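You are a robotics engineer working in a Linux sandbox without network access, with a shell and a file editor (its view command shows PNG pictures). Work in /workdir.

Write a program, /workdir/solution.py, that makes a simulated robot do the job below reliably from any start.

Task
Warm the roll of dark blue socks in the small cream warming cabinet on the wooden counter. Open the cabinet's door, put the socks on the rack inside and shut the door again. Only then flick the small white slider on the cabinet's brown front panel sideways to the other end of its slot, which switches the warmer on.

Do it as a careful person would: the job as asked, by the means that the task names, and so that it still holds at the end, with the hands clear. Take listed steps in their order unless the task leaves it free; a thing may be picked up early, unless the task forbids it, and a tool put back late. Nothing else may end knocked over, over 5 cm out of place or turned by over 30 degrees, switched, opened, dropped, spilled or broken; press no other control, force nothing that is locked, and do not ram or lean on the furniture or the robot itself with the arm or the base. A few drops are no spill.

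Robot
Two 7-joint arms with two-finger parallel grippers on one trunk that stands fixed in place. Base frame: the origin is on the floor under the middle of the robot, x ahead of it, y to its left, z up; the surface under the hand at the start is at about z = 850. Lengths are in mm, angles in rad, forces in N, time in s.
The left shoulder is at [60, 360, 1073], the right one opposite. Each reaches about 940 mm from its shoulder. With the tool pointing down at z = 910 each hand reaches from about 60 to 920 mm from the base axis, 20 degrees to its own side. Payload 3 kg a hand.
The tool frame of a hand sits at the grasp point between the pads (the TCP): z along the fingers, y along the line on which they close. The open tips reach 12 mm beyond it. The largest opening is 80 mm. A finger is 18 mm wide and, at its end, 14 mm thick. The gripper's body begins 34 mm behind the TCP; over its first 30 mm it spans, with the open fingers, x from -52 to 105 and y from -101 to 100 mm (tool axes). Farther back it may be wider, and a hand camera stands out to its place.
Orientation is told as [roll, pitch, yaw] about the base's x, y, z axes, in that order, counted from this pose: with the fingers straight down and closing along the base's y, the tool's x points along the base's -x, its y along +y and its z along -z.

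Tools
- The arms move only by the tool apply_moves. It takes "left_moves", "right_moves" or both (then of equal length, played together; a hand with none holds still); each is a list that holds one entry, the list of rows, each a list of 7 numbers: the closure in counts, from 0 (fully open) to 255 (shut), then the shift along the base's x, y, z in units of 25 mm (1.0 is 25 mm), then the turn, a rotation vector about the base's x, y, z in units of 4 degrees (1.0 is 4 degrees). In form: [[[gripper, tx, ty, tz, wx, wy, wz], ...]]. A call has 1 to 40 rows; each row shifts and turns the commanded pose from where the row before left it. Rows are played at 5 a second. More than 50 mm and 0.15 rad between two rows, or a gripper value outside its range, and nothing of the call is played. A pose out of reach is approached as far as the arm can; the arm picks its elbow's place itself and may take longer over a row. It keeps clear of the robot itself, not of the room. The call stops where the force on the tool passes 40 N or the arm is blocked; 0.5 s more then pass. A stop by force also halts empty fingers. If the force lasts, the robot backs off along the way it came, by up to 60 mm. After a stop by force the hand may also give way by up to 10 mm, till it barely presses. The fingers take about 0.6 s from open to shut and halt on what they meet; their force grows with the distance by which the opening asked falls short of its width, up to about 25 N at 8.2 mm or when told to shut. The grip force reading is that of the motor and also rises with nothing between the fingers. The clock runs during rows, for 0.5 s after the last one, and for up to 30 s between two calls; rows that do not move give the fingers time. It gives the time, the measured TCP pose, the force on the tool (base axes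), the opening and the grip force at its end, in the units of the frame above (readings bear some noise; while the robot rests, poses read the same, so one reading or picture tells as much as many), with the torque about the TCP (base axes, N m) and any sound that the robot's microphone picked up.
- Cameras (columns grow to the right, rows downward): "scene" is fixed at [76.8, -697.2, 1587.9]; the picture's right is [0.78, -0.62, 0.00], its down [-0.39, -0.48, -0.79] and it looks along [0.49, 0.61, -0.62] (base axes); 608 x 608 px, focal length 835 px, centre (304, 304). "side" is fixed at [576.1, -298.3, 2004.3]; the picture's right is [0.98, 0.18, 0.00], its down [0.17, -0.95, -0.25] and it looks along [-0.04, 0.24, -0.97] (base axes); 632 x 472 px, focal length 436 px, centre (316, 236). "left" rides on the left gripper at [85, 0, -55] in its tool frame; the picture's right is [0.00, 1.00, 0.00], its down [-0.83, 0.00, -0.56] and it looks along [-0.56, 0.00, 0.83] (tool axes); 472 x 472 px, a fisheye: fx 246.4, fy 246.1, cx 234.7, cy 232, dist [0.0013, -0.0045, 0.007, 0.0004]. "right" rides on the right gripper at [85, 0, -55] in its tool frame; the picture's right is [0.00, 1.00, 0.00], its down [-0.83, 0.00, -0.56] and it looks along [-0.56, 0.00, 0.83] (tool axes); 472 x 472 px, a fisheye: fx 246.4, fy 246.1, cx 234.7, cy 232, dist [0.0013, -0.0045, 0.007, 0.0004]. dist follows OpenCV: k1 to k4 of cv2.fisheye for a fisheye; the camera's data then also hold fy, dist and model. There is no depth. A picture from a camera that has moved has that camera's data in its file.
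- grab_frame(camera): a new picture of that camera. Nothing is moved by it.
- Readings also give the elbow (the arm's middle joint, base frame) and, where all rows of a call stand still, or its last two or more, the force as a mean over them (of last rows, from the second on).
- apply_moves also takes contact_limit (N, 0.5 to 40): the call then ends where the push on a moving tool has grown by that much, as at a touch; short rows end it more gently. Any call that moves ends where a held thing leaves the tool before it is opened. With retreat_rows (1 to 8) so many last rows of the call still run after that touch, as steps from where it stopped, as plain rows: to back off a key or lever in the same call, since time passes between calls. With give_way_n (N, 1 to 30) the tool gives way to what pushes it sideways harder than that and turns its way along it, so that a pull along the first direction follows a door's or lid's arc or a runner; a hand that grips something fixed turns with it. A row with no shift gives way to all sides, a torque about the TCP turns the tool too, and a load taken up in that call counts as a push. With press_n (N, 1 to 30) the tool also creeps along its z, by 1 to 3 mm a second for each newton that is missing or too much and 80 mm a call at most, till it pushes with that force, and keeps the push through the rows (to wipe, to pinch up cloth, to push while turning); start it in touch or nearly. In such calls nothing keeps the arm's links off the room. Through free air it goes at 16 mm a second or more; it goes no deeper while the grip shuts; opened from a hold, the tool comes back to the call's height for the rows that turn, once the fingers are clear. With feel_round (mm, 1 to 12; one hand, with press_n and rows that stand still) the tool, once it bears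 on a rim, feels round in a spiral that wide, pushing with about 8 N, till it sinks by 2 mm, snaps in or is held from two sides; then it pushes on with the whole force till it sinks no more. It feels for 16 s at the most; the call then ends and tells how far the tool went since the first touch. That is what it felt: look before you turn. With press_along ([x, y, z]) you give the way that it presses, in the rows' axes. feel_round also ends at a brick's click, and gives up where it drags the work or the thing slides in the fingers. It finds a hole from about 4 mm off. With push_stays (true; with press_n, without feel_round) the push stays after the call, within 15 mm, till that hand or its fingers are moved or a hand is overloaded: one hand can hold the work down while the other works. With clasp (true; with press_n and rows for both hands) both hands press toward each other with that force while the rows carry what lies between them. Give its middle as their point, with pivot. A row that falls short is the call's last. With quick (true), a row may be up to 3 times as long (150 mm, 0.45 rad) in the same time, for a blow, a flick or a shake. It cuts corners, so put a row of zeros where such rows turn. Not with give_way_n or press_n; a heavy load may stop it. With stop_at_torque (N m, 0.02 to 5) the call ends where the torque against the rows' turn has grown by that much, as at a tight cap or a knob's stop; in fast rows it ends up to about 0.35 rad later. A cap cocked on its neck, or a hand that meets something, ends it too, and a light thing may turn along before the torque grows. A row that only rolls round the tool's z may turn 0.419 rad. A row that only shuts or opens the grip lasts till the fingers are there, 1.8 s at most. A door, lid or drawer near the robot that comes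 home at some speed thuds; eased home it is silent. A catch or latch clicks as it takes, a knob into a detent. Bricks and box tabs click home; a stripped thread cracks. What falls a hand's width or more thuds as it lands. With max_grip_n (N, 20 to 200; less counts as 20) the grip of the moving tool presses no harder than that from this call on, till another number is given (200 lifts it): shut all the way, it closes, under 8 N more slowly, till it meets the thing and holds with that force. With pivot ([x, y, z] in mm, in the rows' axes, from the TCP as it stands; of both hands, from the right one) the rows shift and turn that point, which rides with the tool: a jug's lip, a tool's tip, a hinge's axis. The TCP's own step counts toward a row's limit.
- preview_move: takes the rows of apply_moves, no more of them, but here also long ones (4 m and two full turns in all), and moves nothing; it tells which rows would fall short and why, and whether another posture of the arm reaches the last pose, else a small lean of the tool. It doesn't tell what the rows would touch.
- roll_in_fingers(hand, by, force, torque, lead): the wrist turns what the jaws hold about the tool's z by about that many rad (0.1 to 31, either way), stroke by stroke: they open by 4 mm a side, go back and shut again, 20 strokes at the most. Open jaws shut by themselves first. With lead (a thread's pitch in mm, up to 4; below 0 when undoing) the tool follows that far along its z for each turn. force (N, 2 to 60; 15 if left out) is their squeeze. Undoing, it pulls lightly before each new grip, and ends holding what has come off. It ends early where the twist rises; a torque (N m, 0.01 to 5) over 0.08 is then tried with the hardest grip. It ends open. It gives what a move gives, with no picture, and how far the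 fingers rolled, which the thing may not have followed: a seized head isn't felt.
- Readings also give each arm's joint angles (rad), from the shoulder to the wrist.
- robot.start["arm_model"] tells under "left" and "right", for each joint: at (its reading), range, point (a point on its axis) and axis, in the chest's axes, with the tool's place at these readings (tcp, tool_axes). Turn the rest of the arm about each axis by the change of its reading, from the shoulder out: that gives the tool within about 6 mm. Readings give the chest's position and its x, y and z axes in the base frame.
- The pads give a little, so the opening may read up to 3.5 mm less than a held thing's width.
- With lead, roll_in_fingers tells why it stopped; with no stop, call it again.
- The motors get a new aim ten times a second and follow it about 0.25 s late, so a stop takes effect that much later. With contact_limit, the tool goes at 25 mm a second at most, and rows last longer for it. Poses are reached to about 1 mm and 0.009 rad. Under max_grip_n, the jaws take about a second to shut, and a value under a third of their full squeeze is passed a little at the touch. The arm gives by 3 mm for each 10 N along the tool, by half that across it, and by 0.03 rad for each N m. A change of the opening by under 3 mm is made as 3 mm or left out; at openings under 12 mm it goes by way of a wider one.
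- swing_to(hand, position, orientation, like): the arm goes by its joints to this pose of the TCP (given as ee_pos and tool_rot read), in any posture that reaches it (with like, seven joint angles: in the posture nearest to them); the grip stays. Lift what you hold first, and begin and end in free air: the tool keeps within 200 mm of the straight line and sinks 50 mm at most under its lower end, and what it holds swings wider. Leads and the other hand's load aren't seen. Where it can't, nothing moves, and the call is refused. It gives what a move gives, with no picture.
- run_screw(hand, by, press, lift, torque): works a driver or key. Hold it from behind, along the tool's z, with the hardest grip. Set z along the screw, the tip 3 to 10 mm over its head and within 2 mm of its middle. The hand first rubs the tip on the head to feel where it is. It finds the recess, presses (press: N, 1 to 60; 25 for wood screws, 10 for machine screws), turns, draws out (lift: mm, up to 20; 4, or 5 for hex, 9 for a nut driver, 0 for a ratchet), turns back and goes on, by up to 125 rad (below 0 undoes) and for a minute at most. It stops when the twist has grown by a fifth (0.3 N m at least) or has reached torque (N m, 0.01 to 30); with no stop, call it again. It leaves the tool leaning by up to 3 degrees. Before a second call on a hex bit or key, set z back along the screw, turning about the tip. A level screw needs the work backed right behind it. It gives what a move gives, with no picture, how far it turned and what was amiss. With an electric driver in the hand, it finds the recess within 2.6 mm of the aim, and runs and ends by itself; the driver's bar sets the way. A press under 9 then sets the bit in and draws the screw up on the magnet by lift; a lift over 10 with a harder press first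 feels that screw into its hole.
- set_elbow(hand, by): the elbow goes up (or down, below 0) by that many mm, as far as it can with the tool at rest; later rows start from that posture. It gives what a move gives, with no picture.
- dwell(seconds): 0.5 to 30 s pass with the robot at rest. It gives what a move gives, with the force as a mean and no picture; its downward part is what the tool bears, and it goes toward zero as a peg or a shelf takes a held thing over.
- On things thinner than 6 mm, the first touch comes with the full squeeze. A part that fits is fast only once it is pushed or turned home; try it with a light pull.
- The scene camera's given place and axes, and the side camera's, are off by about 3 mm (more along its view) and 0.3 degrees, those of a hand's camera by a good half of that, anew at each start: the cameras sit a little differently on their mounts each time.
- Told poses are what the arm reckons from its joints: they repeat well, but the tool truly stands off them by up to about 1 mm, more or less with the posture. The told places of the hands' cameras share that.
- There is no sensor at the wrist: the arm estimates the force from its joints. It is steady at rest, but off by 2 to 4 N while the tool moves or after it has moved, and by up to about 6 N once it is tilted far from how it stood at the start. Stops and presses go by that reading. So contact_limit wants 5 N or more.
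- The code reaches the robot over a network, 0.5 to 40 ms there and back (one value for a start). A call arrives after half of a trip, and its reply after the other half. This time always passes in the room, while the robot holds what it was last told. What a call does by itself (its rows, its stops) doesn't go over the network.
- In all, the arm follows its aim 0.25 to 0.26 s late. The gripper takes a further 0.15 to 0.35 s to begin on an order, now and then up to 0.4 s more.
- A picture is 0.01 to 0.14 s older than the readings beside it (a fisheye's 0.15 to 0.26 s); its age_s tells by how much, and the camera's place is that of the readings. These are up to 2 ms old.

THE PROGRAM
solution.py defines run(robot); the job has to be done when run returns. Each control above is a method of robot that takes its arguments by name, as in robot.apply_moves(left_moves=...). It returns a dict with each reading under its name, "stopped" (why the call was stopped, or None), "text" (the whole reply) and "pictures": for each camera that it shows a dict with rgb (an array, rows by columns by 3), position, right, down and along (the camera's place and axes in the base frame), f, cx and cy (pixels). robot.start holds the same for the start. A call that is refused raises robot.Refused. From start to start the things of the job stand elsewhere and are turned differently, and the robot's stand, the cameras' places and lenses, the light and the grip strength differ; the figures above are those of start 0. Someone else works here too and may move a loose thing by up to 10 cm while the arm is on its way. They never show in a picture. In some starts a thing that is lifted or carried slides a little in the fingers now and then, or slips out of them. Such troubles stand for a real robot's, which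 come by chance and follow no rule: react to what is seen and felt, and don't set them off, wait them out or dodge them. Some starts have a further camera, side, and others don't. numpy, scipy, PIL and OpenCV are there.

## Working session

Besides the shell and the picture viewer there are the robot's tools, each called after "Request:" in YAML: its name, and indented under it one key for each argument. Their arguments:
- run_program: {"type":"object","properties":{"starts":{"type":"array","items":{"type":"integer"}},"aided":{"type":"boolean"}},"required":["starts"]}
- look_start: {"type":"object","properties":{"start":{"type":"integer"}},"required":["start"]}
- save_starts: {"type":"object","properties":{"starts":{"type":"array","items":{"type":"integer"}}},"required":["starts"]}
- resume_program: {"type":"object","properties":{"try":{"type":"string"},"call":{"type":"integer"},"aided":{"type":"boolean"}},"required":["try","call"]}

Start 0 reads:
clock: 0.0
left_ee_pos: [467.3, 259.7, 1121.9]
left_tool_rot: [0.0, -0.002, 0.002]
left_contact_force: [0.0, 0.0, 0.0]
left_wrist_torque: [0.0, 0.0, 0.0]
left_opening: 80.0
left_gripper_force: 0.2
left_joint angles: [0.15, -0.429, 0.082, 2.379, 0.037, 1.189, 0.211]
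left_elbow: [3.0, 362.1, 1395.1]
right_ee_pos: [568.2, -264.9, 1208.5]
right_tool_rot: [0.0, 0.0, 0.0]
right_contact_force: [0.0, 0.0, 0.0]
right_wrist_torque: [0.0, 0.0, 0.0]
right_opening: 80.0
right_gripper_force: 0.1
right_joint angles: [0.086, -0.143, 0.091, 1.88, 0.012, 1.405, 0.175]
right_elbow: [95.0, -348.9, 1397.1]
chest position: [0.0, -0.1, 1073.0]
chest axes: [[1.0, 0.0, 0.0], [0.0, 1.0, 0.0], [0.0, 0.0, 1.0]]
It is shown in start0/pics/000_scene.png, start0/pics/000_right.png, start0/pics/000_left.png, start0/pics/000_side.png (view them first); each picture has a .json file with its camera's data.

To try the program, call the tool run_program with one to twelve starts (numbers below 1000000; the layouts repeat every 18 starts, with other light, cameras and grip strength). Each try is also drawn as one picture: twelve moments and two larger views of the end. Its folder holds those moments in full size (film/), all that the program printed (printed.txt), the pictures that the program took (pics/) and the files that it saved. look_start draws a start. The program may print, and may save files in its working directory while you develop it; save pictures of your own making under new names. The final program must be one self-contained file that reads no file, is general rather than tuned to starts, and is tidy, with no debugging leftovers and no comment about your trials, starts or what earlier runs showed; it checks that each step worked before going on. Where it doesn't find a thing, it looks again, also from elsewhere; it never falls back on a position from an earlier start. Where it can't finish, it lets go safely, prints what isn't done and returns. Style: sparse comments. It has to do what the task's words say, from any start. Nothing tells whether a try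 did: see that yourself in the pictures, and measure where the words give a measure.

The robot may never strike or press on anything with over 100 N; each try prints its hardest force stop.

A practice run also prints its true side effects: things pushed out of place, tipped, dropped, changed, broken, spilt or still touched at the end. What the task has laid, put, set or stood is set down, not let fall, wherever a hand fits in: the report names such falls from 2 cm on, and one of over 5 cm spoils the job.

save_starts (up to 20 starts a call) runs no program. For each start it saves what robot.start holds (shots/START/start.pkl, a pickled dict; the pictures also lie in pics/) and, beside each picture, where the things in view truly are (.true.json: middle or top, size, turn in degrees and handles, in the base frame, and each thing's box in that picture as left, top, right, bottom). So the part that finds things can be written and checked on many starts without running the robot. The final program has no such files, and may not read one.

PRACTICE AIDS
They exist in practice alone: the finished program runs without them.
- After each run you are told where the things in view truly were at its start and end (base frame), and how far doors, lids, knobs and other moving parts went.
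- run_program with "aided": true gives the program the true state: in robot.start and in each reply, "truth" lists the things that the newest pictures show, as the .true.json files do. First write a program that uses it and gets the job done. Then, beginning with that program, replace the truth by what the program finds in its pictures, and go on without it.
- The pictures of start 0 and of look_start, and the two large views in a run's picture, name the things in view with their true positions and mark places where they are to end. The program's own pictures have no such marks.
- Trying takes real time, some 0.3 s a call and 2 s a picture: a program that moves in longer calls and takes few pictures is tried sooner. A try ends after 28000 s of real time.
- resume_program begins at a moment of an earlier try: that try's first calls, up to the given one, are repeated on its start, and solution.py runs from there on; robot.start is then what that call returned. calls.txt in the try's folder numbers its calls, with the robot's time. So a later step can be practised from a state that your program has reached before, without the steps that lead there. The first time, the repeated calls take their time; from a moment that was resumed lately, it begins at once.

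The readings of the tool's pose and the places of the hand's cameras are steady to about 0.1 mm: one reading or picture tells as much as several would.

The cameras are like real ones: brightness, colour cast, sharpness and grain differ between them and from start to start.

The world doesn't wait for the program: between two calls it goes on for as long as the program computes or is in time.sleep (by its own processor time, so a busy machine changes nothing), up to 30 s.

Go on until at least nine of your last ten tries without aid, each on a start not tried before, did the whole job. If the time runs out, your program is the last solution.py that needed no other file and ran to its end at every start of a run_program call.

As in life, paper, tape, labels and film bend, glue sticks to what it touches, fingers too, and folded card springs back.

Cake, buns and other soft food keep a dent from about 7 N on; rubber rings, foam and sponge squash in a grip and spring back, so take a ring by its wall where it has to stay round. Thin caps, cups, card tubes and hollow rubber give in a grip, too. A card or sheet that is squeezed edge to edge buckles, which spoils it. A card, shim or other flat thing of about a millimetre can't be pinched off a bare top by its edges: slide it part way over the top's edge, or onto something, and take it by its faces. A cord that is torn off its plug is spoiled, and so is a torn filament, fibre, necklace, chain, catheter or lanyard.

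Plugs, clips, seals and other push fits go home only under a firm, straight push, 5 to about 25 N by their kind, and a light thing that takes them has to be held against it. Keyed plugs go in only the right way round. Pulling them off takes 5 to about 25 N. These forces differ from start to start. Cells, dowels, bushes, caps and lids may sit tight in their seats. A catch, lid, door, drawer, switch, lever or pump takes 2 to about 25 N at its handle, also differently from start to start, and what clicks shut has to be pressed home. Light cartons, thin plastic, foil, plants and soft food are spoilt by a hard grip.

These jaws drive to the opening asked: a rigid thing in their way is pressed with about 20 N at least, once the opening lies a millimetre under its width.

```bash
cd /workdir; ls -laR . | head -50; for f in start0/pics/*.json; do echo $f; cat $f; echo; done; nproc; python3 -c "import cv2, scipy, numpy; print(cv2.__version__, scipy.__version__, numpy.__version__)"
```

```text
.:
total 16
drwxr-xr-x  4 agent agent 4096 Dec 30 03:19 .
drwxr-xr-x 22 root  root  4096 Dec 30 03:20 ..
drwxr-xr-x  2 agent agent 4096 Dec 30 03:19 pics
drwxr-xr-x  3 agent agent 4096 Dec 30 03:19 start0

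./pics:
total 8
drwxr-xr-x 2 agent agent 4096 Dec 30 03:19 .
drwxr-xr-x 4 agent agent 4096 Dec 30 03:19 ..

./start0:
total 12
drwxr-xr-x 3 agent agent 4096 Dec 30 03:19 .
drwxr-xr-x 4 agent agent 4096 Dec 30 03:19 ..
drwxr-xr-x 2 agent agent 4096 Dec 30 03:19 pics

./start0/pics:
total 1568
drwxr-xr-x 2 agent agent   4096 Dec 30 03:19 .
drwxr-xr-x 3 agent agent   4096 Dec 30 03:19 ..
-rw-r--r-- 1 agent agent    269 Jan  1  1970 000_left.json
-rw-r--r-- 1 agent agent 244697 Jan  1  1970 000_left.png
-rw-r--r-- 1 agent agent    268 Jan  1  1970 000_right.json
-rw-r--r-- 1 agent agent 291563 Jan  1  1970 000_right.png
-rw-r--r-- 1 agent agent    195 Jan  1  1970 000_scene.json
-rw-r--r-- 1 agent agent 567484 Jan  1  1970 000_scene.png
-rw-r--r-- 1 agent agent    196 Jan  1  1970 000_side.json
-rw-r--r-- 1 agent agent 470753 Jan  1  1970 000_side.png
start0/pics/000_left.json
{"position": [381.5, 259.6, 1176.3], "right": [-0.0007, 1.0, 0.0016], "down": [0.8265, -0.0003, 0.5629], "along": [0.5629, 0.0017, -0.8265], "f": 246.4, "cx": 234.7, "cy": 232.0, "fy": 246.1, "dist": [0.0013, -0.0045, 0.007, 0.0004], "model": "fisheye", "age_s": 0.241}
start0/pics/000_right.json
{"position": [483.6, -264.6, 1263.2], "right": [-0.0002, 1.0, 0.0016], "down": [0.8278, -0.0007, 0.561], "along": [0.561, 0.0014, -0.8278], "f": 246.4, "cx": 234.7, "cy": 232.0, "fy": 246.1, "dist": [0.0013, -0.0045, 0.007, 0.0004], "model": "fisheye", "age_s": 0.215}
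start0/pics/000_scene.json
{"position": [76.8, -697.2, 1587.9], "right": [0.7818, -0.6235, 0.0], "down": [-0.3861, -0.4841, -0.7852], "along": [0.4896, 0.6139, -0.6192], "f": 835.2, "cx": 304.0, "cy": 304.0, "age_s": 0.07}
start0/pics/000_side.json
{"position": [576.1, -298.3, 2004.3], "right": [0.9837, 0.1797, 0.0], "down": [0.1741, -0.9528, -0.2488], "along": [-0.0447, 0.2447, -0.9686], "f": 435.5, "cx": 316.0, "cy": 236.0, "age_s": 0.092}
2
4.12.0 1.16.1 2.3.5
```

View /workdir/start0/pics/000_scene.png

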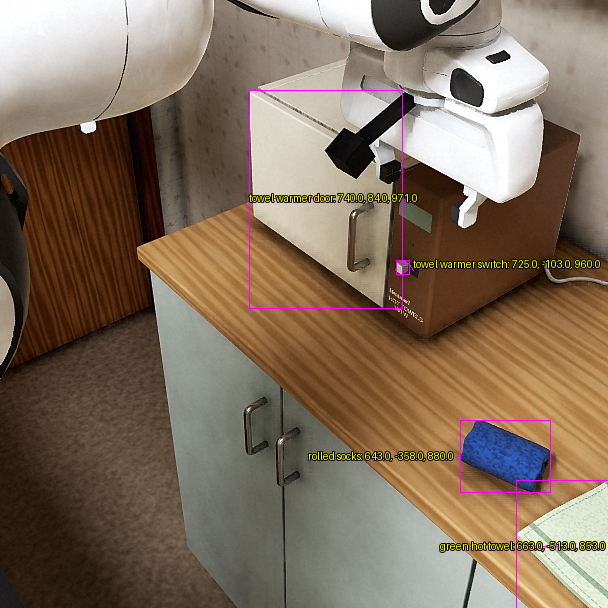

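View /workdir/start0/pics/000_right.png

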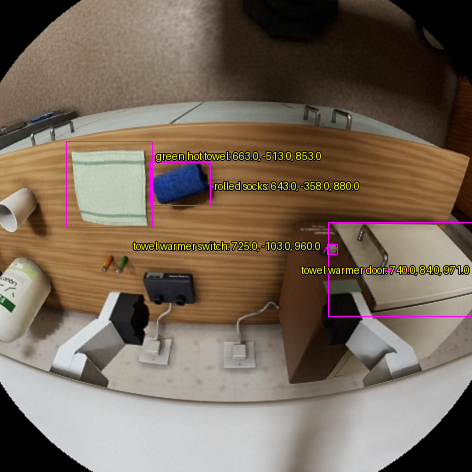

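View /workdir/start0/pics/000_left.png

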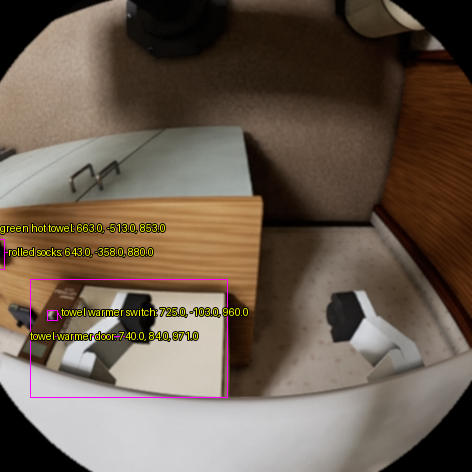

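View /workdir/start0/pics/000_side.png

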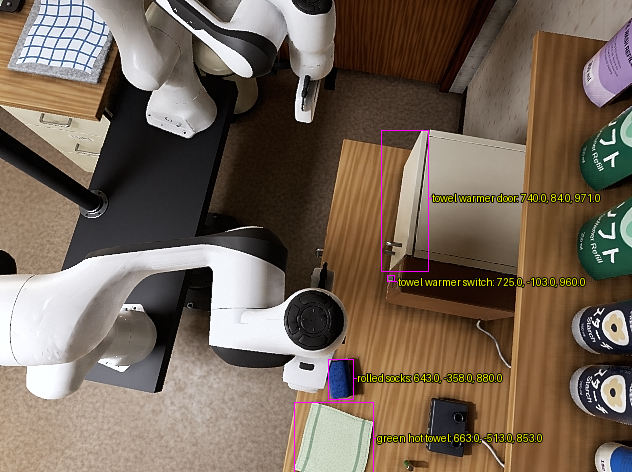

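Request:
save_starts:
  starts: [0,1,2,3,4,5,6,7,8,9,10,11,12,13,14,15,16,17]

```text
shots/0: start.pkl, pics/000_scene.true.json, pics/000_right.true.json, pics/000_left.true.json, pics/000_side.true.json
shots/1: start.pkl, pics/000_scene.true.json, pics/000_right.true.json, pics/000_left.true.json, pics/000_side.true.json
shots/2: start.pkl, pics/000_scene.true.json, pics/000_right.true.json, pics/000_left.true.json, pics/000_side.true.json
shots/3: start.pkl, pics/000_scene.true.json, pics/000_right.true.json, pics/000_left.true.json, pics/000_side.true.json
shots/4: start.pkl, pics/000_scene.true.json, pics/000_right.true.json, pics/000_left.true.json, pics/000_side.true.json
shots/5: start.pkl, pics/000_scene.true.json, pics/000_right.true.json, pics/000_left.true.json, pics/000_side.true.json
shots/6: start.pkl, pics/000_scene.true.json, pics/000_right.true.json, pics/000_left.true.json, pics/000_side.true.json
shots/7: start.pkl, pics/000_scene.true.json, pics/000_right.true.json, pics/000_left.true.json, pics/000_side.true.json
shots/8: start.pkl, pics/000_scene.true.json, pics/000_right.true.json, pics/000_left.true.json, pics/000_side.true.json
shots/9: start.pkl, pics/000_scene.true.json, pics/000_right.true.json, pics/000_left.true.json, pics/000_side.true.json
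shots/10: start.pkl, pics/000_scene.true.json, pics/000_right.true.json, pics/000_left.true.json, pics/000_side.true.json
shots/11: start.pkl, pics/000_scene.true.json, pics/000_right.true.json, pics/000_left.true.json, pics/000_side.true.json
shots/12: start.pkl, pics/000_scene.true.json, pics/000_right.true.json, pics/000_left.true.json, pics/000_side.true.json
shots/13: start.pkl, pics/000_scene.true.json, pics/000_right.true.json, pics/000_left.true.json, pics/000_side.true.json
shots/14: start.pkl, pics/000_scene.true.json, pics/000_right.true.json, pics/000_left.true.json, pics/000_side.true.json
shots/15: start.pkl, pics/000_scene.true.json, pics/000_right.true.json, pics/000_left.true.json, pics/000_side.true.json
shots/16: start.pkl, pics/000_scene.true.json, pics/000_right.true.json, pics/000_left.true.json, pics/000_side.true.json
shots/17: start.pkl, pics/000_scene.true.json, pics/000_right.true.json, pics/000_left.true.json, pics/000_side.true.json
```

```bash
cd /workdir; ls -R shots/1; cat shots/0/pics/*.true.json; python3 -c "
import pickle
s=pickle.load(open('shots/0/start.pkl','rb'))
for k,v in s.items():
    if k=='pictures':
        for c,p in v.items(): print(c,{a:(b if a!='rgb' else b.shape) for a,b in p.items()})
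    else: print(k,':',v)
"
```

```text
shots/1:
pics
start.pkl

shots/1/pics:
000_left.json
000_left.png
000_left.true.json
000_right.json
000_right.png
000_right.true.json
000_scene.json
000_scene.png
000_scene.true.json
000_side.json
000_side.png
000_side.true.json
{"time_s": 0.0, "things": [{"name": "towel warmer door", "centre": [740.0, 84.0, 971.0], "handles": [[700.0, -32.0, 971.0]], "moves": "turns", "axis": [0.0, 0.0, -1.0], "pivot": [732.0, 238.0, 864.0], "now": 0.0, "shut_open": [0.0, 105.0], "box": [30, 279, 227, 397]}, {"name": "rolled socks", "centre": [643.0, -358.0, 880.0], "size": [85.0, 70.0, 59.0], "yaw": 108.0, "tilt": 0, "foot_top_z": [850.0, 909.0], "box": [-26, 239, 4, 269]}, {"name": "towel warmer switch", "centre": [725.0, -103.0, 960.0], "handles": [[723.0, -103.0, 960.0]], "moves": "slides", "axis": [0.0, -1.0, 0.0], "now": 0.0, "shut_open": [0.0, 14.0], "box": [47, 310, 57, 320]}, {"name": "green hot towel", "centre": [663.0, -513.0, 853.0], "corners": [[731.0, -599.0, 853.0], [747.0, -442.0, 853.0], [591.0, -424.0, 853.0], [575.0, -580.0, 853.0]], "top_z": 854.0, "own_corners": [[591.0, -424.0, 853.0], [575.0, -580.0, 853.0], [731.0, -599.0, 853.0], [747.0, -442.0, 853.0]], "lies_open": 1.0, "box": [-48, 224, -4, 275]}]}{"time_s": 0.0, "things": [{"name": "towel warmer door", "centre": [740.0, 84.0, 971.0], "handles": [[700.0, -32.0, 971.0]], "moves": "turns", "axis": [0.0, 0.0, -1.0], "pivot": [732.0, 238.0, 864.0], "now": 0.0, "shut_open": [0.0, 105.0], "box": [328, 222, 492, 316]}, {"name": "rolled socks", "centre": [643.0, -358.0, 880.0], "size": [85.0, 70.0, 59.0], "yaw": 108.0, "tilt": 0, "foot_top_z": [850.0, 909.0], "box": [150, 162, 210, 205]}, {"name": "towel warmer switch", "centre": [725.0, -103.0, 960.0], "handles": [[723.0, -103.0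, 960.0]], "moves": "slides", "axis": [0.0, -1.0, 0.0], "now": 0.0, "shut_open": [0.0, 14.0], "box": [327, 244, 337, 254]}, {"name": "green hot towel", "centre": [663.0, -513.0, 853.0], "corners": [[731.0, -599.0, 853.0], [747.0, -442.0, 853.0], [591.0, -424.0, 853.0], [575.0, -580.0, 853.0]], "top_z": 854.0, "own_corners": [[591.0, -424.0, 853.0], [575.0, -580.0, 853.0], [731.0, -599.0, 853.0], [747.0, -442.0, 853.0]], "lies_open": 1.0, "box": [66, 141, 152, 227]}]}{"time_s": 0.0, "things": [{"name": "towel warmer door", "centre": [740.0, 84.0, 971.0], "handles": [[700.0, -32.0, 971.0]], "moves": "turns", "axis": [0.0, 0.0, -1.0], "pivot": [732.0, 238.0, 864.0], "now": 0.0, "shut_open": [0.0, 105.0], "box": [249, 90, 402, 308]}, {"name": "rolled socks", "centre": [643.0, -358.0, 880.0], "size": [85.0, 70.0, 59.0], "yaw": 108.0, "tilt": 0, "foot_top_z": [850.0, 909.0], "box": [460, 420, 550, 492]}, {"name": "towel warmer switch", "centre": [725.0, -103.0, 960.0], "handles": [[723.0, -103.0, 960.0]], "moves": "slides", "axis": [0.0, -1.0, 0.0], "now": 0.0, "shut_open": [0.0, 14.0], "box": [396, 260, 409, 274]}, {"name": "green hot towel", "centre": [663.0, -513.0, 853.0], "corners": [[731.0, -599.0, 853.0], [747.0, -442.0, 853.0], [591.0, -424.0, 853.0], [575.0, -580.0, 853.0]], "top_z": 854.0, "own_corners": [[591.0, -424.0, 853.0], [575.0, -580.0, 853.0], [731.0, -599.0, 853.0], [747.0, -442.0, 853.0]], "lies_open": 1.0, "box": [516, 480, 608, 608]}]}{"time_s": 0.0, "things": [{"name": "towel warmer door", "centre": [740.0, 84.0, 971.0], "handles": [[700.0, -32.0, 971.0]], "moves": "turns", "axis": [0.0, 0.0, -1.0], "pivot": [732.0, 238.0, 864.0], "now": 0.0, "shut_open": [0.0, 105.0], "box": [381, 130, 428, 271]}, {"name": "rolled socks", "centre": [643.0, -358.0, 880.0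], "size": [85.0, 70.0, 59.0], "yaw": 108.0, "tilt": 0, "foot_top_z": [850.0, 909.0], "box": [328, 359, 353, 399]}, {"name": "towel warmer switch", "centre": [725.0, -103.0, 960.0], "handles": [[723.0, -103.0, 960.0]], "moves": "slides", "axis": [0.0, -1.0, 0.0], "now": 0.0, "shut_open": [0.0, 14.0], "box": [387, 275, 394, 281]}, {"name": "green hot towel", "centre": [663.0, -513.0, 853.0], "corners": [[731.0, -599.0, 853.0], [747.0, -442.0, 853.0], [591.0, -424.0, 853.0], [575.0, -580.0, 853.0]], "top_z": 854.0, "own_corners": [[591.0, -424.0, 853.0], [575.0, -580.0, 853.0], [731.0, -599.0, 853.0], [747.0, -442.0, 853.0]], "lies_open": 1.0, "box": [294, 402, 373, 472]}]}stopped : None
text : clock: 0.0
left_ee_pos: [467.3, 259.7, 1121.9]
left_tool_rot: [0.0, -0.002, 0.002]
left_contact_force: [0.0, 0.0, 0.0]
left_wrist_torque: [0.0, 0.0, 0.0]
left_opening: 80.0
left_gripper_force: 0.2
left_joint angles: [0.15, -0.429, 0.082, 2.379, 0.037, 1.189, 0.211]
left_elbow: [3.0, 362.1, 1395.1]
right_ee_pos: [568.2, -264.9, 1208.5]
right_tool_rot: [0.0, 0.0, 0.0]
right_contact_force: [0.0, 0.0, 0.0]
right_wrist_torque: [0.0, 0.0, 0.0]
right_opening: 80.0
right_gripper_force: 0.1
right_joint angles: [0.086, -0.143, 0.091, 1.88, 0.012, 1.405, 0.175]
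right_elbow: [95.0, -348.9, 1397.1]
chest position: [0.0, -0.1, 1073.0]
chest axes: [[1.0, 0.0, 0.0], [0.0, 1.0, 0.0], [0.0, 0.0, 1.0]]
clock : 0.0
left_ee_pos : [467.3, 259.7, 1121.9]
left_tool_rot : [0.0, -0.002, 0.002]
left_contact_force : [0.0, 0.0, 0.0]
left_wrist_torque : [0.0, 0.0, 0.0]
left_opening : 80.0
left_gripper_force : 0.2
left_joint angles : [0.15, -0.429, 0.082, 2.379, 0.037, 1.189, 0.211]
left_elbow : [3.0, 362.1, 1395.1]
right_ee_pos : [568.2, -264.9, 1208.5]
right_tool_rot : [0.0, 0.0, 0.0]
right_contact_force : [0.0, 0.0, 0.0]
right_wrist_torque : [0.0, 0.0, 0.0]
right_opening : 80.0
right_gripper_force : 0.1
right_joint angles : [0.086, -0.143, 0.091, 1.88, 0.012, 1.405, 0.175]
right_elbow : [95.0, -348.9, 1397.1]
chest position : [0.0, -0.1, 1073.0]
chest axes : [[1.0, 0.0, 0.0], [0.0, 1.0, 0.0], [0.0, 0.0, 1.0]]
scene {'position': array([  76.8, -697.2, 1587.9]), 'right': array([ 0.7818, -0.6235,  0.    ]), 'down': array([-0.3861, -0.4841, -0.7852]), 'along': array([ 0.4896,  0.6139, -0.6192]), 'f': 835.2, 'cx': 304.0, 'cy': 304.0, 'age_s': 0.07, 'rgb': (608, 608, 3)}
right {'position': array([ 483.6, -264.6, 1263.2]), 'right': array([-2.0e-04,  1.0e+00,  1.6e-03]), 'down': array([ 8.278e-01, -7.000e-04,  5.610e-01]), 'along': array([ 0.561 ,  0.0014, -0.8278]), 'f': 246.4, 'cx': 234.7, 'cy': 232.0, 'fy': 246.1, 'dist': array([ 0.0013, -0.0045,  0.007 ,  0.0004]), 'model': 'fisheye', 'age_s': 0.215, 'rgb': (472, 472, 3)}
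left {'position': array([ 381.5,  259.6, 1176.3]), 'right': array([-7.0e-04,  1.0e+00,  1.6e-03]), 'down': array([ 8.265e-01, -3.000e-04,  5.629e-01]), 'along': array([ 0.5629,  0.0017, -0.8265]), 'f': 246.4, 'cx': 234.7, 'cy': 232.0, 'fy': 246.1, 'dist': array([ 0.0013, -0.0045,  0.007 ,  0.0004]), 'model': 'fisheye', 'age_s': 0.241, 'rgb': (472, 472, 3)}
side {'position': array([ 576.1, -298.3, 2004.3]), 'right': array([0.9837, 0.1797, 0.    ]), 'down': array([ 0.1741, -0.9528, -0.2488]), 'along': array([-0.0447,  0.2447, -0.9686]), 'f': 435.5, 'cx': 316.0, 'cy': 236.0, 'age_s': 0.092, 'rgb': (472, 632, 3)}
arm_model : {'left': {'at': [0.1501, -0.42953, 0.08133, 2.37923, 0.03613, 1.18874, 0.21171], 'range': [[-2.86234, 2.86234], [-1.72788, 1.72788], [-2.86234, 2.86234], [0.10472, 3.03687], [-2.86234, 2.86234], [-0.57596, 3.12414], [-3.64774, 2.07694]], 'point': [[60.0, 360.0, 0.0], [60.0, 360.0, 0.0], [-70.1, 379.7, 287.3], [2.8, 361.9, 321.5], [380.8, 278.0, 255.7], [380.8, 278.0, 255.7], [467.1, 259.6, 148.9]], 'axis': [[0.0, 0.0, -1.0], [0.1495, 0.9888, 0.0], [0.4118, -0.0623, -0.9091], [0.2221, 0.9744, 0.0339], [-0.9082, 0.1942, 0.3708], [0.2092, 0.9779, 0.0003], [-0.0021, 0.0001, 1.0]], 'slides': [False, False, False, False, False, False, False], 'tcp': [467.3, 259.5, 48.9], 'tool_axes': [[-1.0, -0.0009, -0.0021], [-0.0009, 1.0, -0.0002], [0.0021, -0.0001, -1.0]]}, 'right': {'at': [0.08604, -0.14312, 0.09128, 1.8792, 0.01292, 1.40499, 0.17383], 'range': [[-2.86234, 2.86234], [-1.72788, 1.72788], [-2.86234, 2.86234], [0.10472, 3.03687], [-2.86234, 2.86234], [-0.57596, 3.12414], [-3.64774, 2.07694]], 'point': [[60.0, -360.0, 0.0], [60.0, -360.0, 0.0], [15.1, -363.9, 312.8], [95.5, -349.4, 324.5], [481.7, -280.3, 342.5], [481.7, -280.3, 342.5], [568.3, -265.1, 235.5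]], 'axis': [[0.0, 0.0, 1.0], [-0.0859, 0.9963, 0.0], [-0.1421, -0.0123, 0.9898], [-0.1755, 0.9844, -0.013], [0.9713, 0.171, -0.1651], [-0.1734, 0.9849, -0.0002], [0.0, -0.0002, -1.0]], 'slides': [False, False, False, False, False, False, False], 'tcp': [568.3, -265.1, 135.5], 'tool_axes': [[-1.0, -0.0004, 0.0], [-0.0004, 1.0, -0.0002], [0.0, -0.0002, -1.0]]}}
```

```bash
cd /workdir; cat > summ.py <<'E'
import pickle, json, glob, sys
import numpy as np
from PIL import Image
for i in range(18):
    s=pickle.load(open(f'shots/{i}/start.pkl','rb'))
    th={}
    for f in glob.glob(f'shots/{i}/pics/*.true.json'):
        for t in json.load(open(f))['things']: th[t['name']]=t
    print('=====',i,list(s['pictures']), s['left_ee_pos'], s['right_ee_pos'], s['chest position'], s['left_tool_rot'], s['right_tool_rot'])
    print('   scene',s['pictures']['scene']['position'], s['pictures']['scene']['f'])
    for n,t in th.items():
        print('  ',n,{k:v for k,v in t.items() if k not in('name','box','own_corners','corners','moves')})
for cam in ['scene','left','right','side']:
  for part in range(2):
    W=Image.new('RGB',(3*608,3*608))
    for j in range(9):
        i=part*9+j
        s=pickle.load(open(f'shots/{i}/start.pkl','rb'))
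        if cam in s['pictures']:
            W.paste(Image.fromarray(s['pictures'][cam]['rgb']),((j%3)*608,(j//3)*608))
    W.save(f'pics/m_{cam}{part}.png')
E
python3 summ.py
```

```text
===== 0 ['scene', 'right', 'left', 'side'] [467.3, 259.7, 1121.9] [568.2, -264.9, 1208.5] [0.0, -0.1, 1073.0] [0.0, -0.002, 0.002] [0.0, 0.0, 0.0]
   scene [  76.8 -697.2 1587.9] 835.2
   towel warmer door {'centre': [740.0, 84.0, 971.0], 'handles': [[700.0, -32.0, 971.0]], 'axis': [0.0, 0.0, -1.0], 'pivot': [732.0, 238.0, 864.0], 'now': 0.0, 'shut_open': [0.0, 105.0]}
   rolled socks {'centre': [643.0, -358.0, 880.0], 'size': [85.0, 70.0, 59.0], 'yaw': 108.0, 'tilt': 0, 'foot_top_z': [850.0, 909.0]}
   towel warmer switch {'centre': [725.0, -103.0, 960.0], 'handles': [[723.0, -103.0, 960.0]], 'axis': [0.0, -1.0, 0.0], 'now': 0.0, 'shut_open': [0.0, 14.0]}
   green hot towel {'centre': [663.0, -513.0, 853.0], 'top_z': 854.0, 'lies_open': 1.0}
===== 1 ['scene', 'right', 'left', 'side'] [662.7, 181.8, 1120.7] [470.4, -291.3, 1182.8] [-0.1, 0.0, 1073.1] [0.0, 0.0, 0.0] [0.002, 0.002, 0.002]
   scene [1014.9  797.  1817.1] 835.2
   towel warmer door {'centre': [865.0, -181.0, 971.0], 'handles': [[755.0, -235.0, 971.0]], 'axis': [0.0, 0.0, -1.0], 'pivot': [969.0, -66.0, 864.0], 'now': 0.0, 'shut_open': [0.0, 105.0]}
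   rolled socks {'centre': [650.0, -482.0, 880.0], 'size': [85.0, 70.0, 59.0], 'yaw': -10.0, 'tilt': 0, 'foot_top_z': [850.0, 909.0]}
   towel warmer switch {'centre': [722.0, -302.0, 960.0], 'handles': [[721.0, -301.0, 960.0]], 'axis': [-0.71, -0.71, 0.0], 'now': 0.0, 'shut_open': [0.0, 14.0]}
   green hot towel {'centre': [389.0, -548.0, 853.0], 'top_z': 854.0, 'lies_open': 1.0}
===== 2 ['scene', 'right', 'left', 'side'] [480.9, -65.2, 1218.7] [470.7, -512.3, 1216.9] [0.1, -0.0, 1073.1] [0.0, 0.0, 0.0] [0.001, 0.0, 0.002]
   scene [ 788.5  281.4 1694. ] 705.1
   towel warmer door {'centre': [865.0, -393.0, 971.0], 'handles': [[755.0, -447.0, 971.0]], 'axis': [0.0, 0.0, -1.0], 'pivot': [969.0, -279.0, 864.0], 'now': 0.0, 'shut_open': [0.0, 105.0]}
   rolled socks {'centre': [495.0, -585.0, 880.0], 'size': [85.0, 70.0, 59.0], 'yaw': -60.0, 'tilt': 0, 'foot_top_z': [850.0, 909.0]}
   towel warmer switch {'centre': [722.0, -514.0, 960.0], 'handles': [[721.0, -513.0, 960.0]], 'axis': [-0.71, -0.71, 0.0], 'now': 0.0, 'shut_open': [0.0, 14.0]}
   green hot towel {'centre': [389.0, -760.0, 853.0], 'top_z': 854.0, 'lies_open': 1.0}
===== 3 ['scene', 'right', 'left', 'side'] [513.6, 173.6, 1168.2] [480.9, -254.6, 1192.3] [0.1, 0.1, 1073.0] [0.0, 0.0, 0.0] [0.0, 0.0, 0.0]
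   scene [  479.4 -1428.8  1899.9] 835.2
   towel warmer door {'centre': [740.0, 84.0, 971.0], 'handles': [[700.0, -32.0, 971.0]], 'axis': [0.0, 0.0, -1.0], 'pivot': [732.0, 238.0, 864.0], 'now': 0.0, 'shut_open': [0.0, 105.0]}
   rolled socks {'centre': [789.0, -261.0, 880.0], 'size': [85.0, 70.0, 59.0], 'yaw': -140.0, 'tilt': 0, 'foot_top_z': [850.0, 909.0]}
   towel warmer switch {'centre': [725.0, -103.0, 960.0], 'handles': [[723.0, -103.0, 960.0]], 'axis': [0.0, -1.0, 0.0], 'now': 0.0, 'shut_open': [0.0, 14.0]}
===== 4 ['scene', 'right', 'left', 'side'] [475.8, 94.8, 1205.3] [418.2, -318.7, 1134.8] [0.1, -0.1, 1072.8] [0.0, 0.0, 0.0] [0.0, 0.0, 0.0]
   scene [ 596.1 -881.4 1518.4] 758.6
   towel warmer door {'centre': [676.0, -54.0, 971.0], 'handles': [[730.0, -164.0, 971.0]], 'axis': [0.0, 0.0, -1.0], 'pivot': [561.0, 50.0, 864.0], 'now': 0.0, 'shut_open': [0.0, 105.0]}
   rolled socks {'centre': [852.0, -389.0, 880.0], 'size': [85.0, 70.0, 59.0], 'yaw': -171.0, 'tilt': 0, 'foot_top_z': [850.0, 909.0]}
   towel warmer switch {'centre': [797.0, -197.0, 960.0], 'handles': [[796.0, -198.0, 960.0]], 'axis': [0.71, -0.71, 0.0], 'now': 0.0, 'shut_open': [0.0, 14.0]}
   towel warmer {'centre': [793.0, 8.0, 965.0], 'size': [390.0, 268.0, 230.0], 'yaw': -45.0, 'tilt': 0, 'foot_top_z': [850.0, 1080.0]}
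===== 5 ['scene', 'right', 'left', 'side'] [604.9, 307.5, 1148.6] [546.3, -137.1, 1205.2] [0.0, -0.0, 1072.9] [0.0, 0.0, -0.002] [0.002, 0.0, -0.003]
   scene [ 445.3  209.8 1942.2] 680.0
   towel warmer door {'centre': [740.0, 184.0, 971.0], 'handles': [[700.0, 68.0, 971.0]], 'axis': [0.0, 0.0, -1.0], 'pivot': [732.0, 338.0, 864.0], 'now': 0.0, 'shut_open': [0.0, 105.0]}
   rolled socks {'centre': [695.0, -196.0, 880.0], 'size': [85.0, 70.0, 59.0], 'yaw': -21.0, 'tilt': 0, 'foot_top_z': [850.0, 909.0]}
   towel warmer switch {'centre': [724.0, -3.0, 960.0], 'handles': [[723.0, -3.0, 960.0]], 'axis': [0.0, -1.0, 0.0], 'now': 0.0, 'shut_open': [0.0, 14.0]}
   towel warmer {'centre': [866.0, 145.0, 965.0], 'size': [390.0, 268.0, 230.0], 'yaw': -90.0, 'tilt': 0, 'foot_top_z': [850.0, 1080.0]}
===== 6 ['scene', 'right', 'left', 'side'] [588.2, 283.3, 1160.5] [600.3, -197.3, 1124.8] [-0.1, -0.0, 1072.9] [-0.002, 0.0, -0.002] [0.0, 0.0, -0.002]
   scene [ 121.2  612.4 1597.9] 835.2
   towel warmer door {'centre': [740.0, 184.0, 971.0], 'handles': [[700.0, 68.0, 971.0]], 'axis': [0.0, 0.0, -1.0], 'pivot': [732.0, 338.0, 864.0], 'now': 0.0, 'shut_open': [0.0, 105.0]}
   rolled socks {'centre': [610.0, -255.0, 880.0], 'size': [85.0, 70.0, 59.0], 'yaw': 105.0, 'tilt': 0, 'foot_top_z': [850.0, 909.0]}
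   towel warmer switch {'centre': [724.0, -3.0, 960.0], 'handles': [[723.0, -3.0, 960.0]], 'axis': [0.0, -1.0, 0.0], 'now': 0.0, 'shut_open': [0.0, 14.0]}
   green hot towel {'centre': [663.0, -413.0, 853.0], 'top_z': 854.0, 'lies_open': 1.0}
   towel warmer {'centre': [866.0, 145.0, 965.0], 'size': [390.0, 268.0, 230.0], 'yaw': -90.0, 'tilt': 0, 'foot_top_z': [850.0, 1080.0]}
   rechargeable battery {'centre': [840.0, -460.0, 874.0], 'size': [14.0, 14.0, 49.0], 'yaw': 180.0, 'tilt': 0, 'foot_top_z': [850.0, 899.0]}
   battery charger {'centre': [922.0, -320.0, 874.0], 'size': [120.0, 85.0, 48.0], 'yaw': -90.0, 'tilt': 0, 'foot_top_z': [850.0, 898.0]}
===== 7 ['scene', 'right', 'left', 'side'] [451.4, 271.7, 1175.3] [585.2, -77.1, 1217.3] [-0.1, -0.1, 1072.8] [0.0, -0.002, 0.0] [0.0, 0.002, 0.002]
   scene [ 458.7  778.  1664.5] 612.1
   towel warmer door {'centre': [740.0, 234.0, 971.0], 'handles': [[700.0, 118.0, 971.0]], 'axis': [0.0, 0.0, -1.0], 'pivot': [732.0, 388.0, 864.0], 'now': 0.0, 'shut_open': [0.0, 105.0]}
   rolled socks {'centre': [742.0, -179.0, 880.0], 'size': [85.0, 70.0, 59.0], 'yaw': 110.0, 'tilt': 0, 'foot_top_z': [850.0, 909.0]}
   towel warmer switch {'centre': [725.0, 47.0, 960.0], 'handles': [[723.0, 47.0, 960.0]], 'axis': [0.0, -1.0, 0.0], 'now': 0.0, 'shut_open': [0.0, 14.0]}
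   towel warmer {'centre': [866.0, 195.0, 965.0], 'size': [390.0, 268.0, 230.0], 'yaw': -90.0, 'tilt': 0, 'foot_top_z': [850.0, 1080.0]}
   starch bottle {'centre': [967.0, -49.0, 1460.0], 'size': [68.0, 68.0, 200.0], 'yaw': -77.0, 'tilt': 0, 'foot_top_z': [1360.0, 1560.0]}
===== 8 ['scene', 'right', 'left', 'side'] [340.0, 425.3, 1226.7] [574.6, 13.8, 1182.1] [-0.0, 0.1, 1073.0] [0.0, 0.0, 0.0] [0.0, 0.0, 0.0]
   scene [ 542.3  816.3 1797.5] 764.6
   towel warmer door {'centre': [690.0, 434.0, 971.0], 'handles': [[650.0, 318.0, 971.0]], 'axis': [0.0, 0.0, -1.0], 'pivot': [682.0, 588.0, 864.0], 'now': 0.0, 'shut_open': [0.0, 105.0]}
   rolled socks {'centre': [627.0, 54.0, 880.0], 'size': [85.0, 70.0, 59.0], 'yaw': 34.0, 'tilt': 0, 'foot_top_z': [850.0, 909.0]}
   towel warmer switch {'centre': [675.0, 247.0, 960.0], 'handles': [[673.0, 247.0, 960.0]], 'axis': [0.0, -1.0, 0.0], 'now': 0.0, 'shut_open': [0.0, 14.0]}
   green hot towel {'centre': [613.0, -163.0, 853.0], 'top_z': 854.0, 'lies_open': 1.0}
   rechargeable battery {'centre': [790.0, -210.0, 874.0], 'size': [14.0, 14.0, 49.0], 'yaw': -180.0, 'tilt': 0, 'foot_top_z': [850.0, 899.0]}
   battery charger {'centre': [873.0, -70.0, 874.0], 'size': [120.0, 85.0, 48.0], 'yaw': -90.0, 'tilt': 0, 'foot_top_z': [850.0, 898.0]}
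===== 9 ['scene', 'right', 'left', 'side'] [604.5, 230.5, 1191.2] [650.0, -232.0, 1164.5] [0.2, 0.2, 1072.9] [0.0, -0.002, 0.0] [0.0, 0.0, 0.0]
   scene [ 420.6   63.  1998.4] 650.4
   towel warmer door {'centre': [740.0, 84.0, 971.0], 'handles': [[700.0, -32.0, 971.0]], 'axis': [0.0, 0.0, -1.0], 'pivot': [732.0, 238.0, 864.0], 'now': 0.0, 'shut_open': [0.0, 105.0]}
   rolled socks {'centre': [792.0, -312.0, 880.0], 'size': [85.0, 70.0, 59.0], 'yaw': -26.0, 'tilt': 0, 'foot_top_z': [850.0, 909.0]}
   towel warmer switch {'centre': [725.0, -103.0, 960.0], 'handles': [[723.0, -103.0, 960.0]], 'axis': [0.0, -1.0, 0.0], 'now': 0.0, 'shut_open': [0.0, 14.0]}
   towel warmer {'centre': [866.0, 45.0, 965.0], 'size': [390.0, 268.0, 230.0], 'yaw': -90.0, 'tilt': 0, 'foot_top_z': [850.0, 1080.0]}
   green hot towel {'centre': [663.0, -513.0, 853.0], 'top_z': 854.0, 'lies_open': 1.0}
   starch bottle {'centre': [967.0, -282.0, 1460.0], 'size': [68.0, 68.0, 200.0], 'yaw': -88.0, 'tilt': 0, 'foot_top_z': [1360.0, 1560.0]}
   battery charger {'centre': [923.0, -420.0, 874.0], 'size': [120.0, 85.0, 48.0], 'yaw': -90.0, 'tilt': 0, 'foot_top_z': [850.0, 898.0]}
   softener refill pouch {'centre': [969.0, -73.0, 1460.0], 'size': [120.0, 63.0, 200.0], 'yaw': -92.0, 'tilt': 0, 'foot_top_z': [1360.0, 1560.0]}
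===== 10 ['scene', 'right', 'left', 'side'] [533.0, 244.6, 1147.2] [553.4, -193.6, 1183.7] [-0.0, 0.0, 1072.8] [0.0, 0.0, 0.0] [-0.004, -0.002, 0.0]
   scene [  488.1 -1007.7  1758.6] 835.2
   towel warmer door {'centre': [740.0, 134.0, 971.0], 'handles': [[700.0, 18.0, 971.0]], 'axis': [0.0, 0.0, -1.0], 'pivot': [732.0, 288.0, 864.0], 'now': 0.0, 'shut_open': [0.0, 105.0]}
   rolled socks {'centre': [649.0, -233.0, 880.0], 'size': [85.0, 70.0, 59.0], 'yaw': -24.0, 'tilt': 0, 'foot_top_z': [850.0, 909.0]}
   towel warmer switch {'centre': [724.0, -53.0, 960.0], 'handles': [[723.0, -53.0, 960.0]], 'axis': [0.0, -1.0, 0.0], 'now': 0.0, 'shut_open': [0.0, 14.0]}
   towel warmer {'centre': [866.0, 95.0, 965.0], 'size': [390.0, 268.0, 230.0], 'yaw': -90.0, 'tilt': 0, 'foot_top_z': [850.0, 1080.0]}
   green hot towel {'centre': [663.0, -463.0, 853.0], 'top_z': 854.0, 'lies_open': 1.0}
===== 11 ['scene', 'right', 'left', 'side'] [516.2, 364.0, 1204.5] [628.5, -76.0, 1182.5] [0.0, 0.0, 1073.0] [0.0, 0.0, 0.0] [0.0, 0.0, 0.0]
   scene [ 450.   859.4 1589.5] 628.5
   towel warmer door {'centre': [840.0, 284.0, 971.0], 'handles': [[800.0, 168.0, 971.0]], 'axis': [0.0, 0.0, -1.0], 'pivot': [832.0, 438.0, 864.0], 'now': 0.0, 'shut_open': [0.0, 105.0]}
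   rolled socks {'centre': [707.0, -96.0, 880.0], 'size': [85.0, 70.0, 59.0], 'yaw': -65.0, 'tilt': 0, 'foot_top_z': [850.0, 909.0]}
   towel warmer switch {'centre': [825.0, 97.0, 960.0], 'handles': [[823.0, 97.0, 960.0]], 'axis': [0.0, -1.0, 0.0], 'now': 0.0, 'shut_open': [0.0, 14.0]}
   green hot towel {'centre': [763.0, -313.0, 853.0], 'top_z': 854.0, 'lies_open': 1.0}
===== 12 ['scene', 'right', 'left', 'side'] [543.0, 354.5, 1145.4] [574.6, -111.7, 1176.1] [-0.0, -0.1, 1073.1] [0.0, 0.0, 0.0] [0.0, 0.0, 0.0]
   scene [ 555.1 -610.4 1645.3] 699.3
   towel warmer door {'centre': [740.0, 184.0, 971.0], 'handles': [[700.0, 68.0, 971.0]], 'axis': [0.0, 0.0, -1.0], 'pivot': [732.0, 338.0, 864.0], 'now': 0.0, 'shut_open': [0.0, 105.0]}
   rolled socks {'centre': [600.0, -190.0, 880.0], 'size': [85.0, 70.0, 59.0], 'yaw': -91.0, 'tilt': 0, 'foot_top_z': [850.0, 909.0]}
   towel warmer switch {'centre': [724.0, -3.0, 960.0], 'handles': [[723.0, -3.0, 960.0]], 'axis': [0.0, -1.0, 0.0], 'now': 0.0, 'shut_open': [0.0, 14.0]}
   towel warmer {'centre': [866.0, 145.0, 965.0], 'size': [390.0, 268.0, 230.0], 'yaw': -90.0, 'tilt': 0, 'foot_top_z': [850.0, 1080.0]}
===== 13 ['scene', 'right', 'left', 'side'] [354.2, 436.1, 1156.3] [483.5, 39.4, 1131.0] [0.1, -0.1, 1073.0] [0.0, 0.001, -0.004] [0.0, 0.0, 0.0]
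   scene [-141.   670.7 1815.3] 584.0
   towel warmer door {'centre': [393.0, 794.0, 971.0], 'handles': [[447.0, 684.0, 971.0]], 'axis': [0.0, 0.0, -1.0], 'pivot': [279.0, 898.0, 864.0], 'now': 0.0, 'shut_open': [0.0, 105.0]}
   rolled socks {'centre': [658.0, 450.0, 880.0], 'size': [85.0, 70.0, 59.0], 'yaw': -54.0, 'tilt': 0, 'foot_top_z': [850.0, 909.0]}
   towel warmer switch {'centre': [514.0, 652.0, 960.0], 'handles': [[513.0, 651.0, 960.0]], 'axis': [0.71, -0.71, 0.0], 'now': 0.0, 'shut_open': [0.0, 14.0]}
===== 14 ['scene', 'right', 'left', 'side'] [419.5, 486.6, 1156.7] [592.9, 6.9, 1141.4] [0.1, 0.2, 1072.9] [0.0, 0.0, 0.0] [0.0, 0.0, -0.002]
   scene [ 386.4 1005.4 1567.7] 704.1
   towel warmer door {'centre': [690.0, 434.0, 971.0], 'handles': [[650.0, 318.0, 971.0]], 'axis': [0.0, 0.0, -1.0], 'pivot': [682.0, 588.0, 864.0], 'now': 0.0, 'shut_open': [0.0, 105.0]}
   rolled socks {'centre': [576.0, 78.0, 880.0], 'size': [85.0, 70.0, 59.0], 'yaw': 34.0, 'tilt': 0, 'foot_top_z': [850.0, 909.0]}
   towel warmer switch {'centre': [675.0, 247.0, 960.0], 'handles': [[673.0, 247.0, 960.0]], 'axis': [0.0, -1.0, 0.0], 'now': 0.0, 'shut_open': [0.0, 14.0]}
   green hot towel {'centre': [613.0, -163.0, 853.0], 'top_z': 854.0, 'lies_open': 1.0}
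   rechargeable battery {'centre': [790.0, -210.0, 874.0], 'size': [14.0, 14.0, 49.0], 'yaw': 180.0, 'tilt': 0, 'foot_top_z': [850.0, 899.0]}
   battery charger {'centre': [872.0, -70.0, 874.0], 'size': [120.0, 85.0, 48.0], 'yaw': -90.0, 'tilt': 0, 'foot_top_z': [850.0, 898.0]}
   towel warmer {'centre': [816.0, 395.0, 965.0], 'size': [390.0, 268.0, 230.0], 'yaw': -90.0, 'tilt': 0, 'foot_top_z': [850.0, 1080.0]}
===== 15 ['scene', 'right', 'left', 'side'] [549.0, 264.2, 1196.5] [600.2, -221.9, 1200.5] [0.0, 0.0, 1073.1] [0.0, 0.0, 0.0] [0.0, 0.0, 0.002]
   scene [ 197.1 -670.2 1595.7] 835.2
   towel warmer door {'centre': [740.0, 84.0, 971.0], 'handles': [[700.0, -32.0, 971.0]], 'axis': [0.0, 0.0, -1.0], 'pivot': [732.0, 238.0, 864.0], 'now': 0.0, 'shut_open': [0.0, 105.0]}
   rolled socks {'centre': [618.0, -335.0, 880.0], 'size': [85.0, 70.0, 59.0], 'yaw': 150.0, 'tilt': 0, 'foot_top_z': [850.0, 909.0]}
   towel warmer switch {'centre': [725.0, -103.0, 960.0], 'handles': [[723.0, -103.0, 960.0]], 'axis': [0.0, -1.0, 0.0], 'now': 0.0, 'shut_open': [0.0, 14.0]}
   towel warmer {'centre': [866.0, 45.0, 965.0], 'size': [390.0, 268.0, 230.0], 'yaw': -90.0, 'tilt': 0, 'foot_top_z': [850.0, 1080.0]}
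===== 16 ['scene', 'right', 'left', 'side'] [522.5, 178.0, 1130.3] [623.6, -228.5, 1216.5] [0.0, -0.2, 1073.0] [0.0, 0.0, -0.002] [0.0, 0.0, 0.0]
   scene [ 401.2 -807.6 1495.5] 706.2
   towel warmer door {'centre': [740.0, 84.0, 971.0], 'handles': [[700.0, -32.0, 971.0]], 'axis': [0.0, 0.0, -1.0], 'pivot': [732.0, 238.0, 864.0], 'now': 0.0, 'shut_open': [0.0, 105.0]}
   rolled socks {'centre': [710.0, -316.0, 880.0], 'size': [85.0, 70.0, 59.0], 'yaw': 10.0, 'tilt': 0, 'foot_top_z': [850.0, 909.0]}
   towel warmer switch {'centre': [725.0, -103.0, 960.0], 'handles': [[723.0, -103.0, 960.0]], 'axis': [0.0, -1.0, 0.0], 'now': 0.0, 'shut_open': [0.0, 14.0]}
   starch bottle {'centre': [967.0, -282.0, 1460.0], 'size': [68.0, 68.0, 200.0], 'yaw': -88.0, 'tilt': 0, 'foot_top_z': [1360.0, 1560.0]}
   towel warmer {'centre': [866.0, 45.0, 965.0], 'size': [390.0, 268.0, 230.0], 'yaw': -90.0, 'tilt': 0, 'foot_top_z': [850.0, 1080.0]}
   softener refill pouch {'centre': [969.0, -73.0, 1460.0], 'size': [120.0, 63.0, 200.0], 'yaw': -92.0, 'tilt': 0, 'foot_top_z': [1360.0, 1560.0]}
===== 17 ['scene', 'right', 'left', 'side'] [634.3, 158.0, 1194.2] [535.3, -354.8, 1209.8] [0.1, -0.0, 1073.2] [0.0, 0.0, 0.0] [0.0, 0.0, 0.0]
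   scene [ 999.6  673.1 1956.9] 835.2
   towel warmer door {'centre': [865.0, -181.0, 971.0], 'handles': [[755.0, -235.0, 971.0]], 'axis': [0.0, 0.0, -1.0], 'pivot': [969.0, -66.0, 864.0], 'now': 0.0, 'shut_open': [0.0, 105.0]}
   rolled socks {'centre': [506.0, -328.0, 880.0], 'size': [85.0, 70.0, 59.0], 'yaw': -62.0, 'tilt': 0, 'foot_top_z': [850.0, 909.0]}
   towel warmer switch {'centre': [722.0, -302.0, 960.0], 'handles': [[721.0, -301.0, 960.0]], 'axis': [-0.71, -0.71, 0.0], 'now': 0.0, 'shut_open': [0.0, 14.0]}
   starch bottle {'centre': [826.0, -541.0, 1460.0], 'size': [68.0, 68.0, 200.0], 'yaw': -122.0, 'tilt': 0, 'foot_top_z': [1360.0, 1560.0]}
   green hot towel {'centre': [389.0, -548.0, 853.0], 'top_z': 854.0, 'lies_open': 1.0}
   towel warmer {'centre': [927.0, -298.0, 965.0], 'size': [390.0, 268.0, 230.0], 'yaw': -135.0, 'tilt': 0, 'foot_top_z': [850.0, 1080.0]}
```

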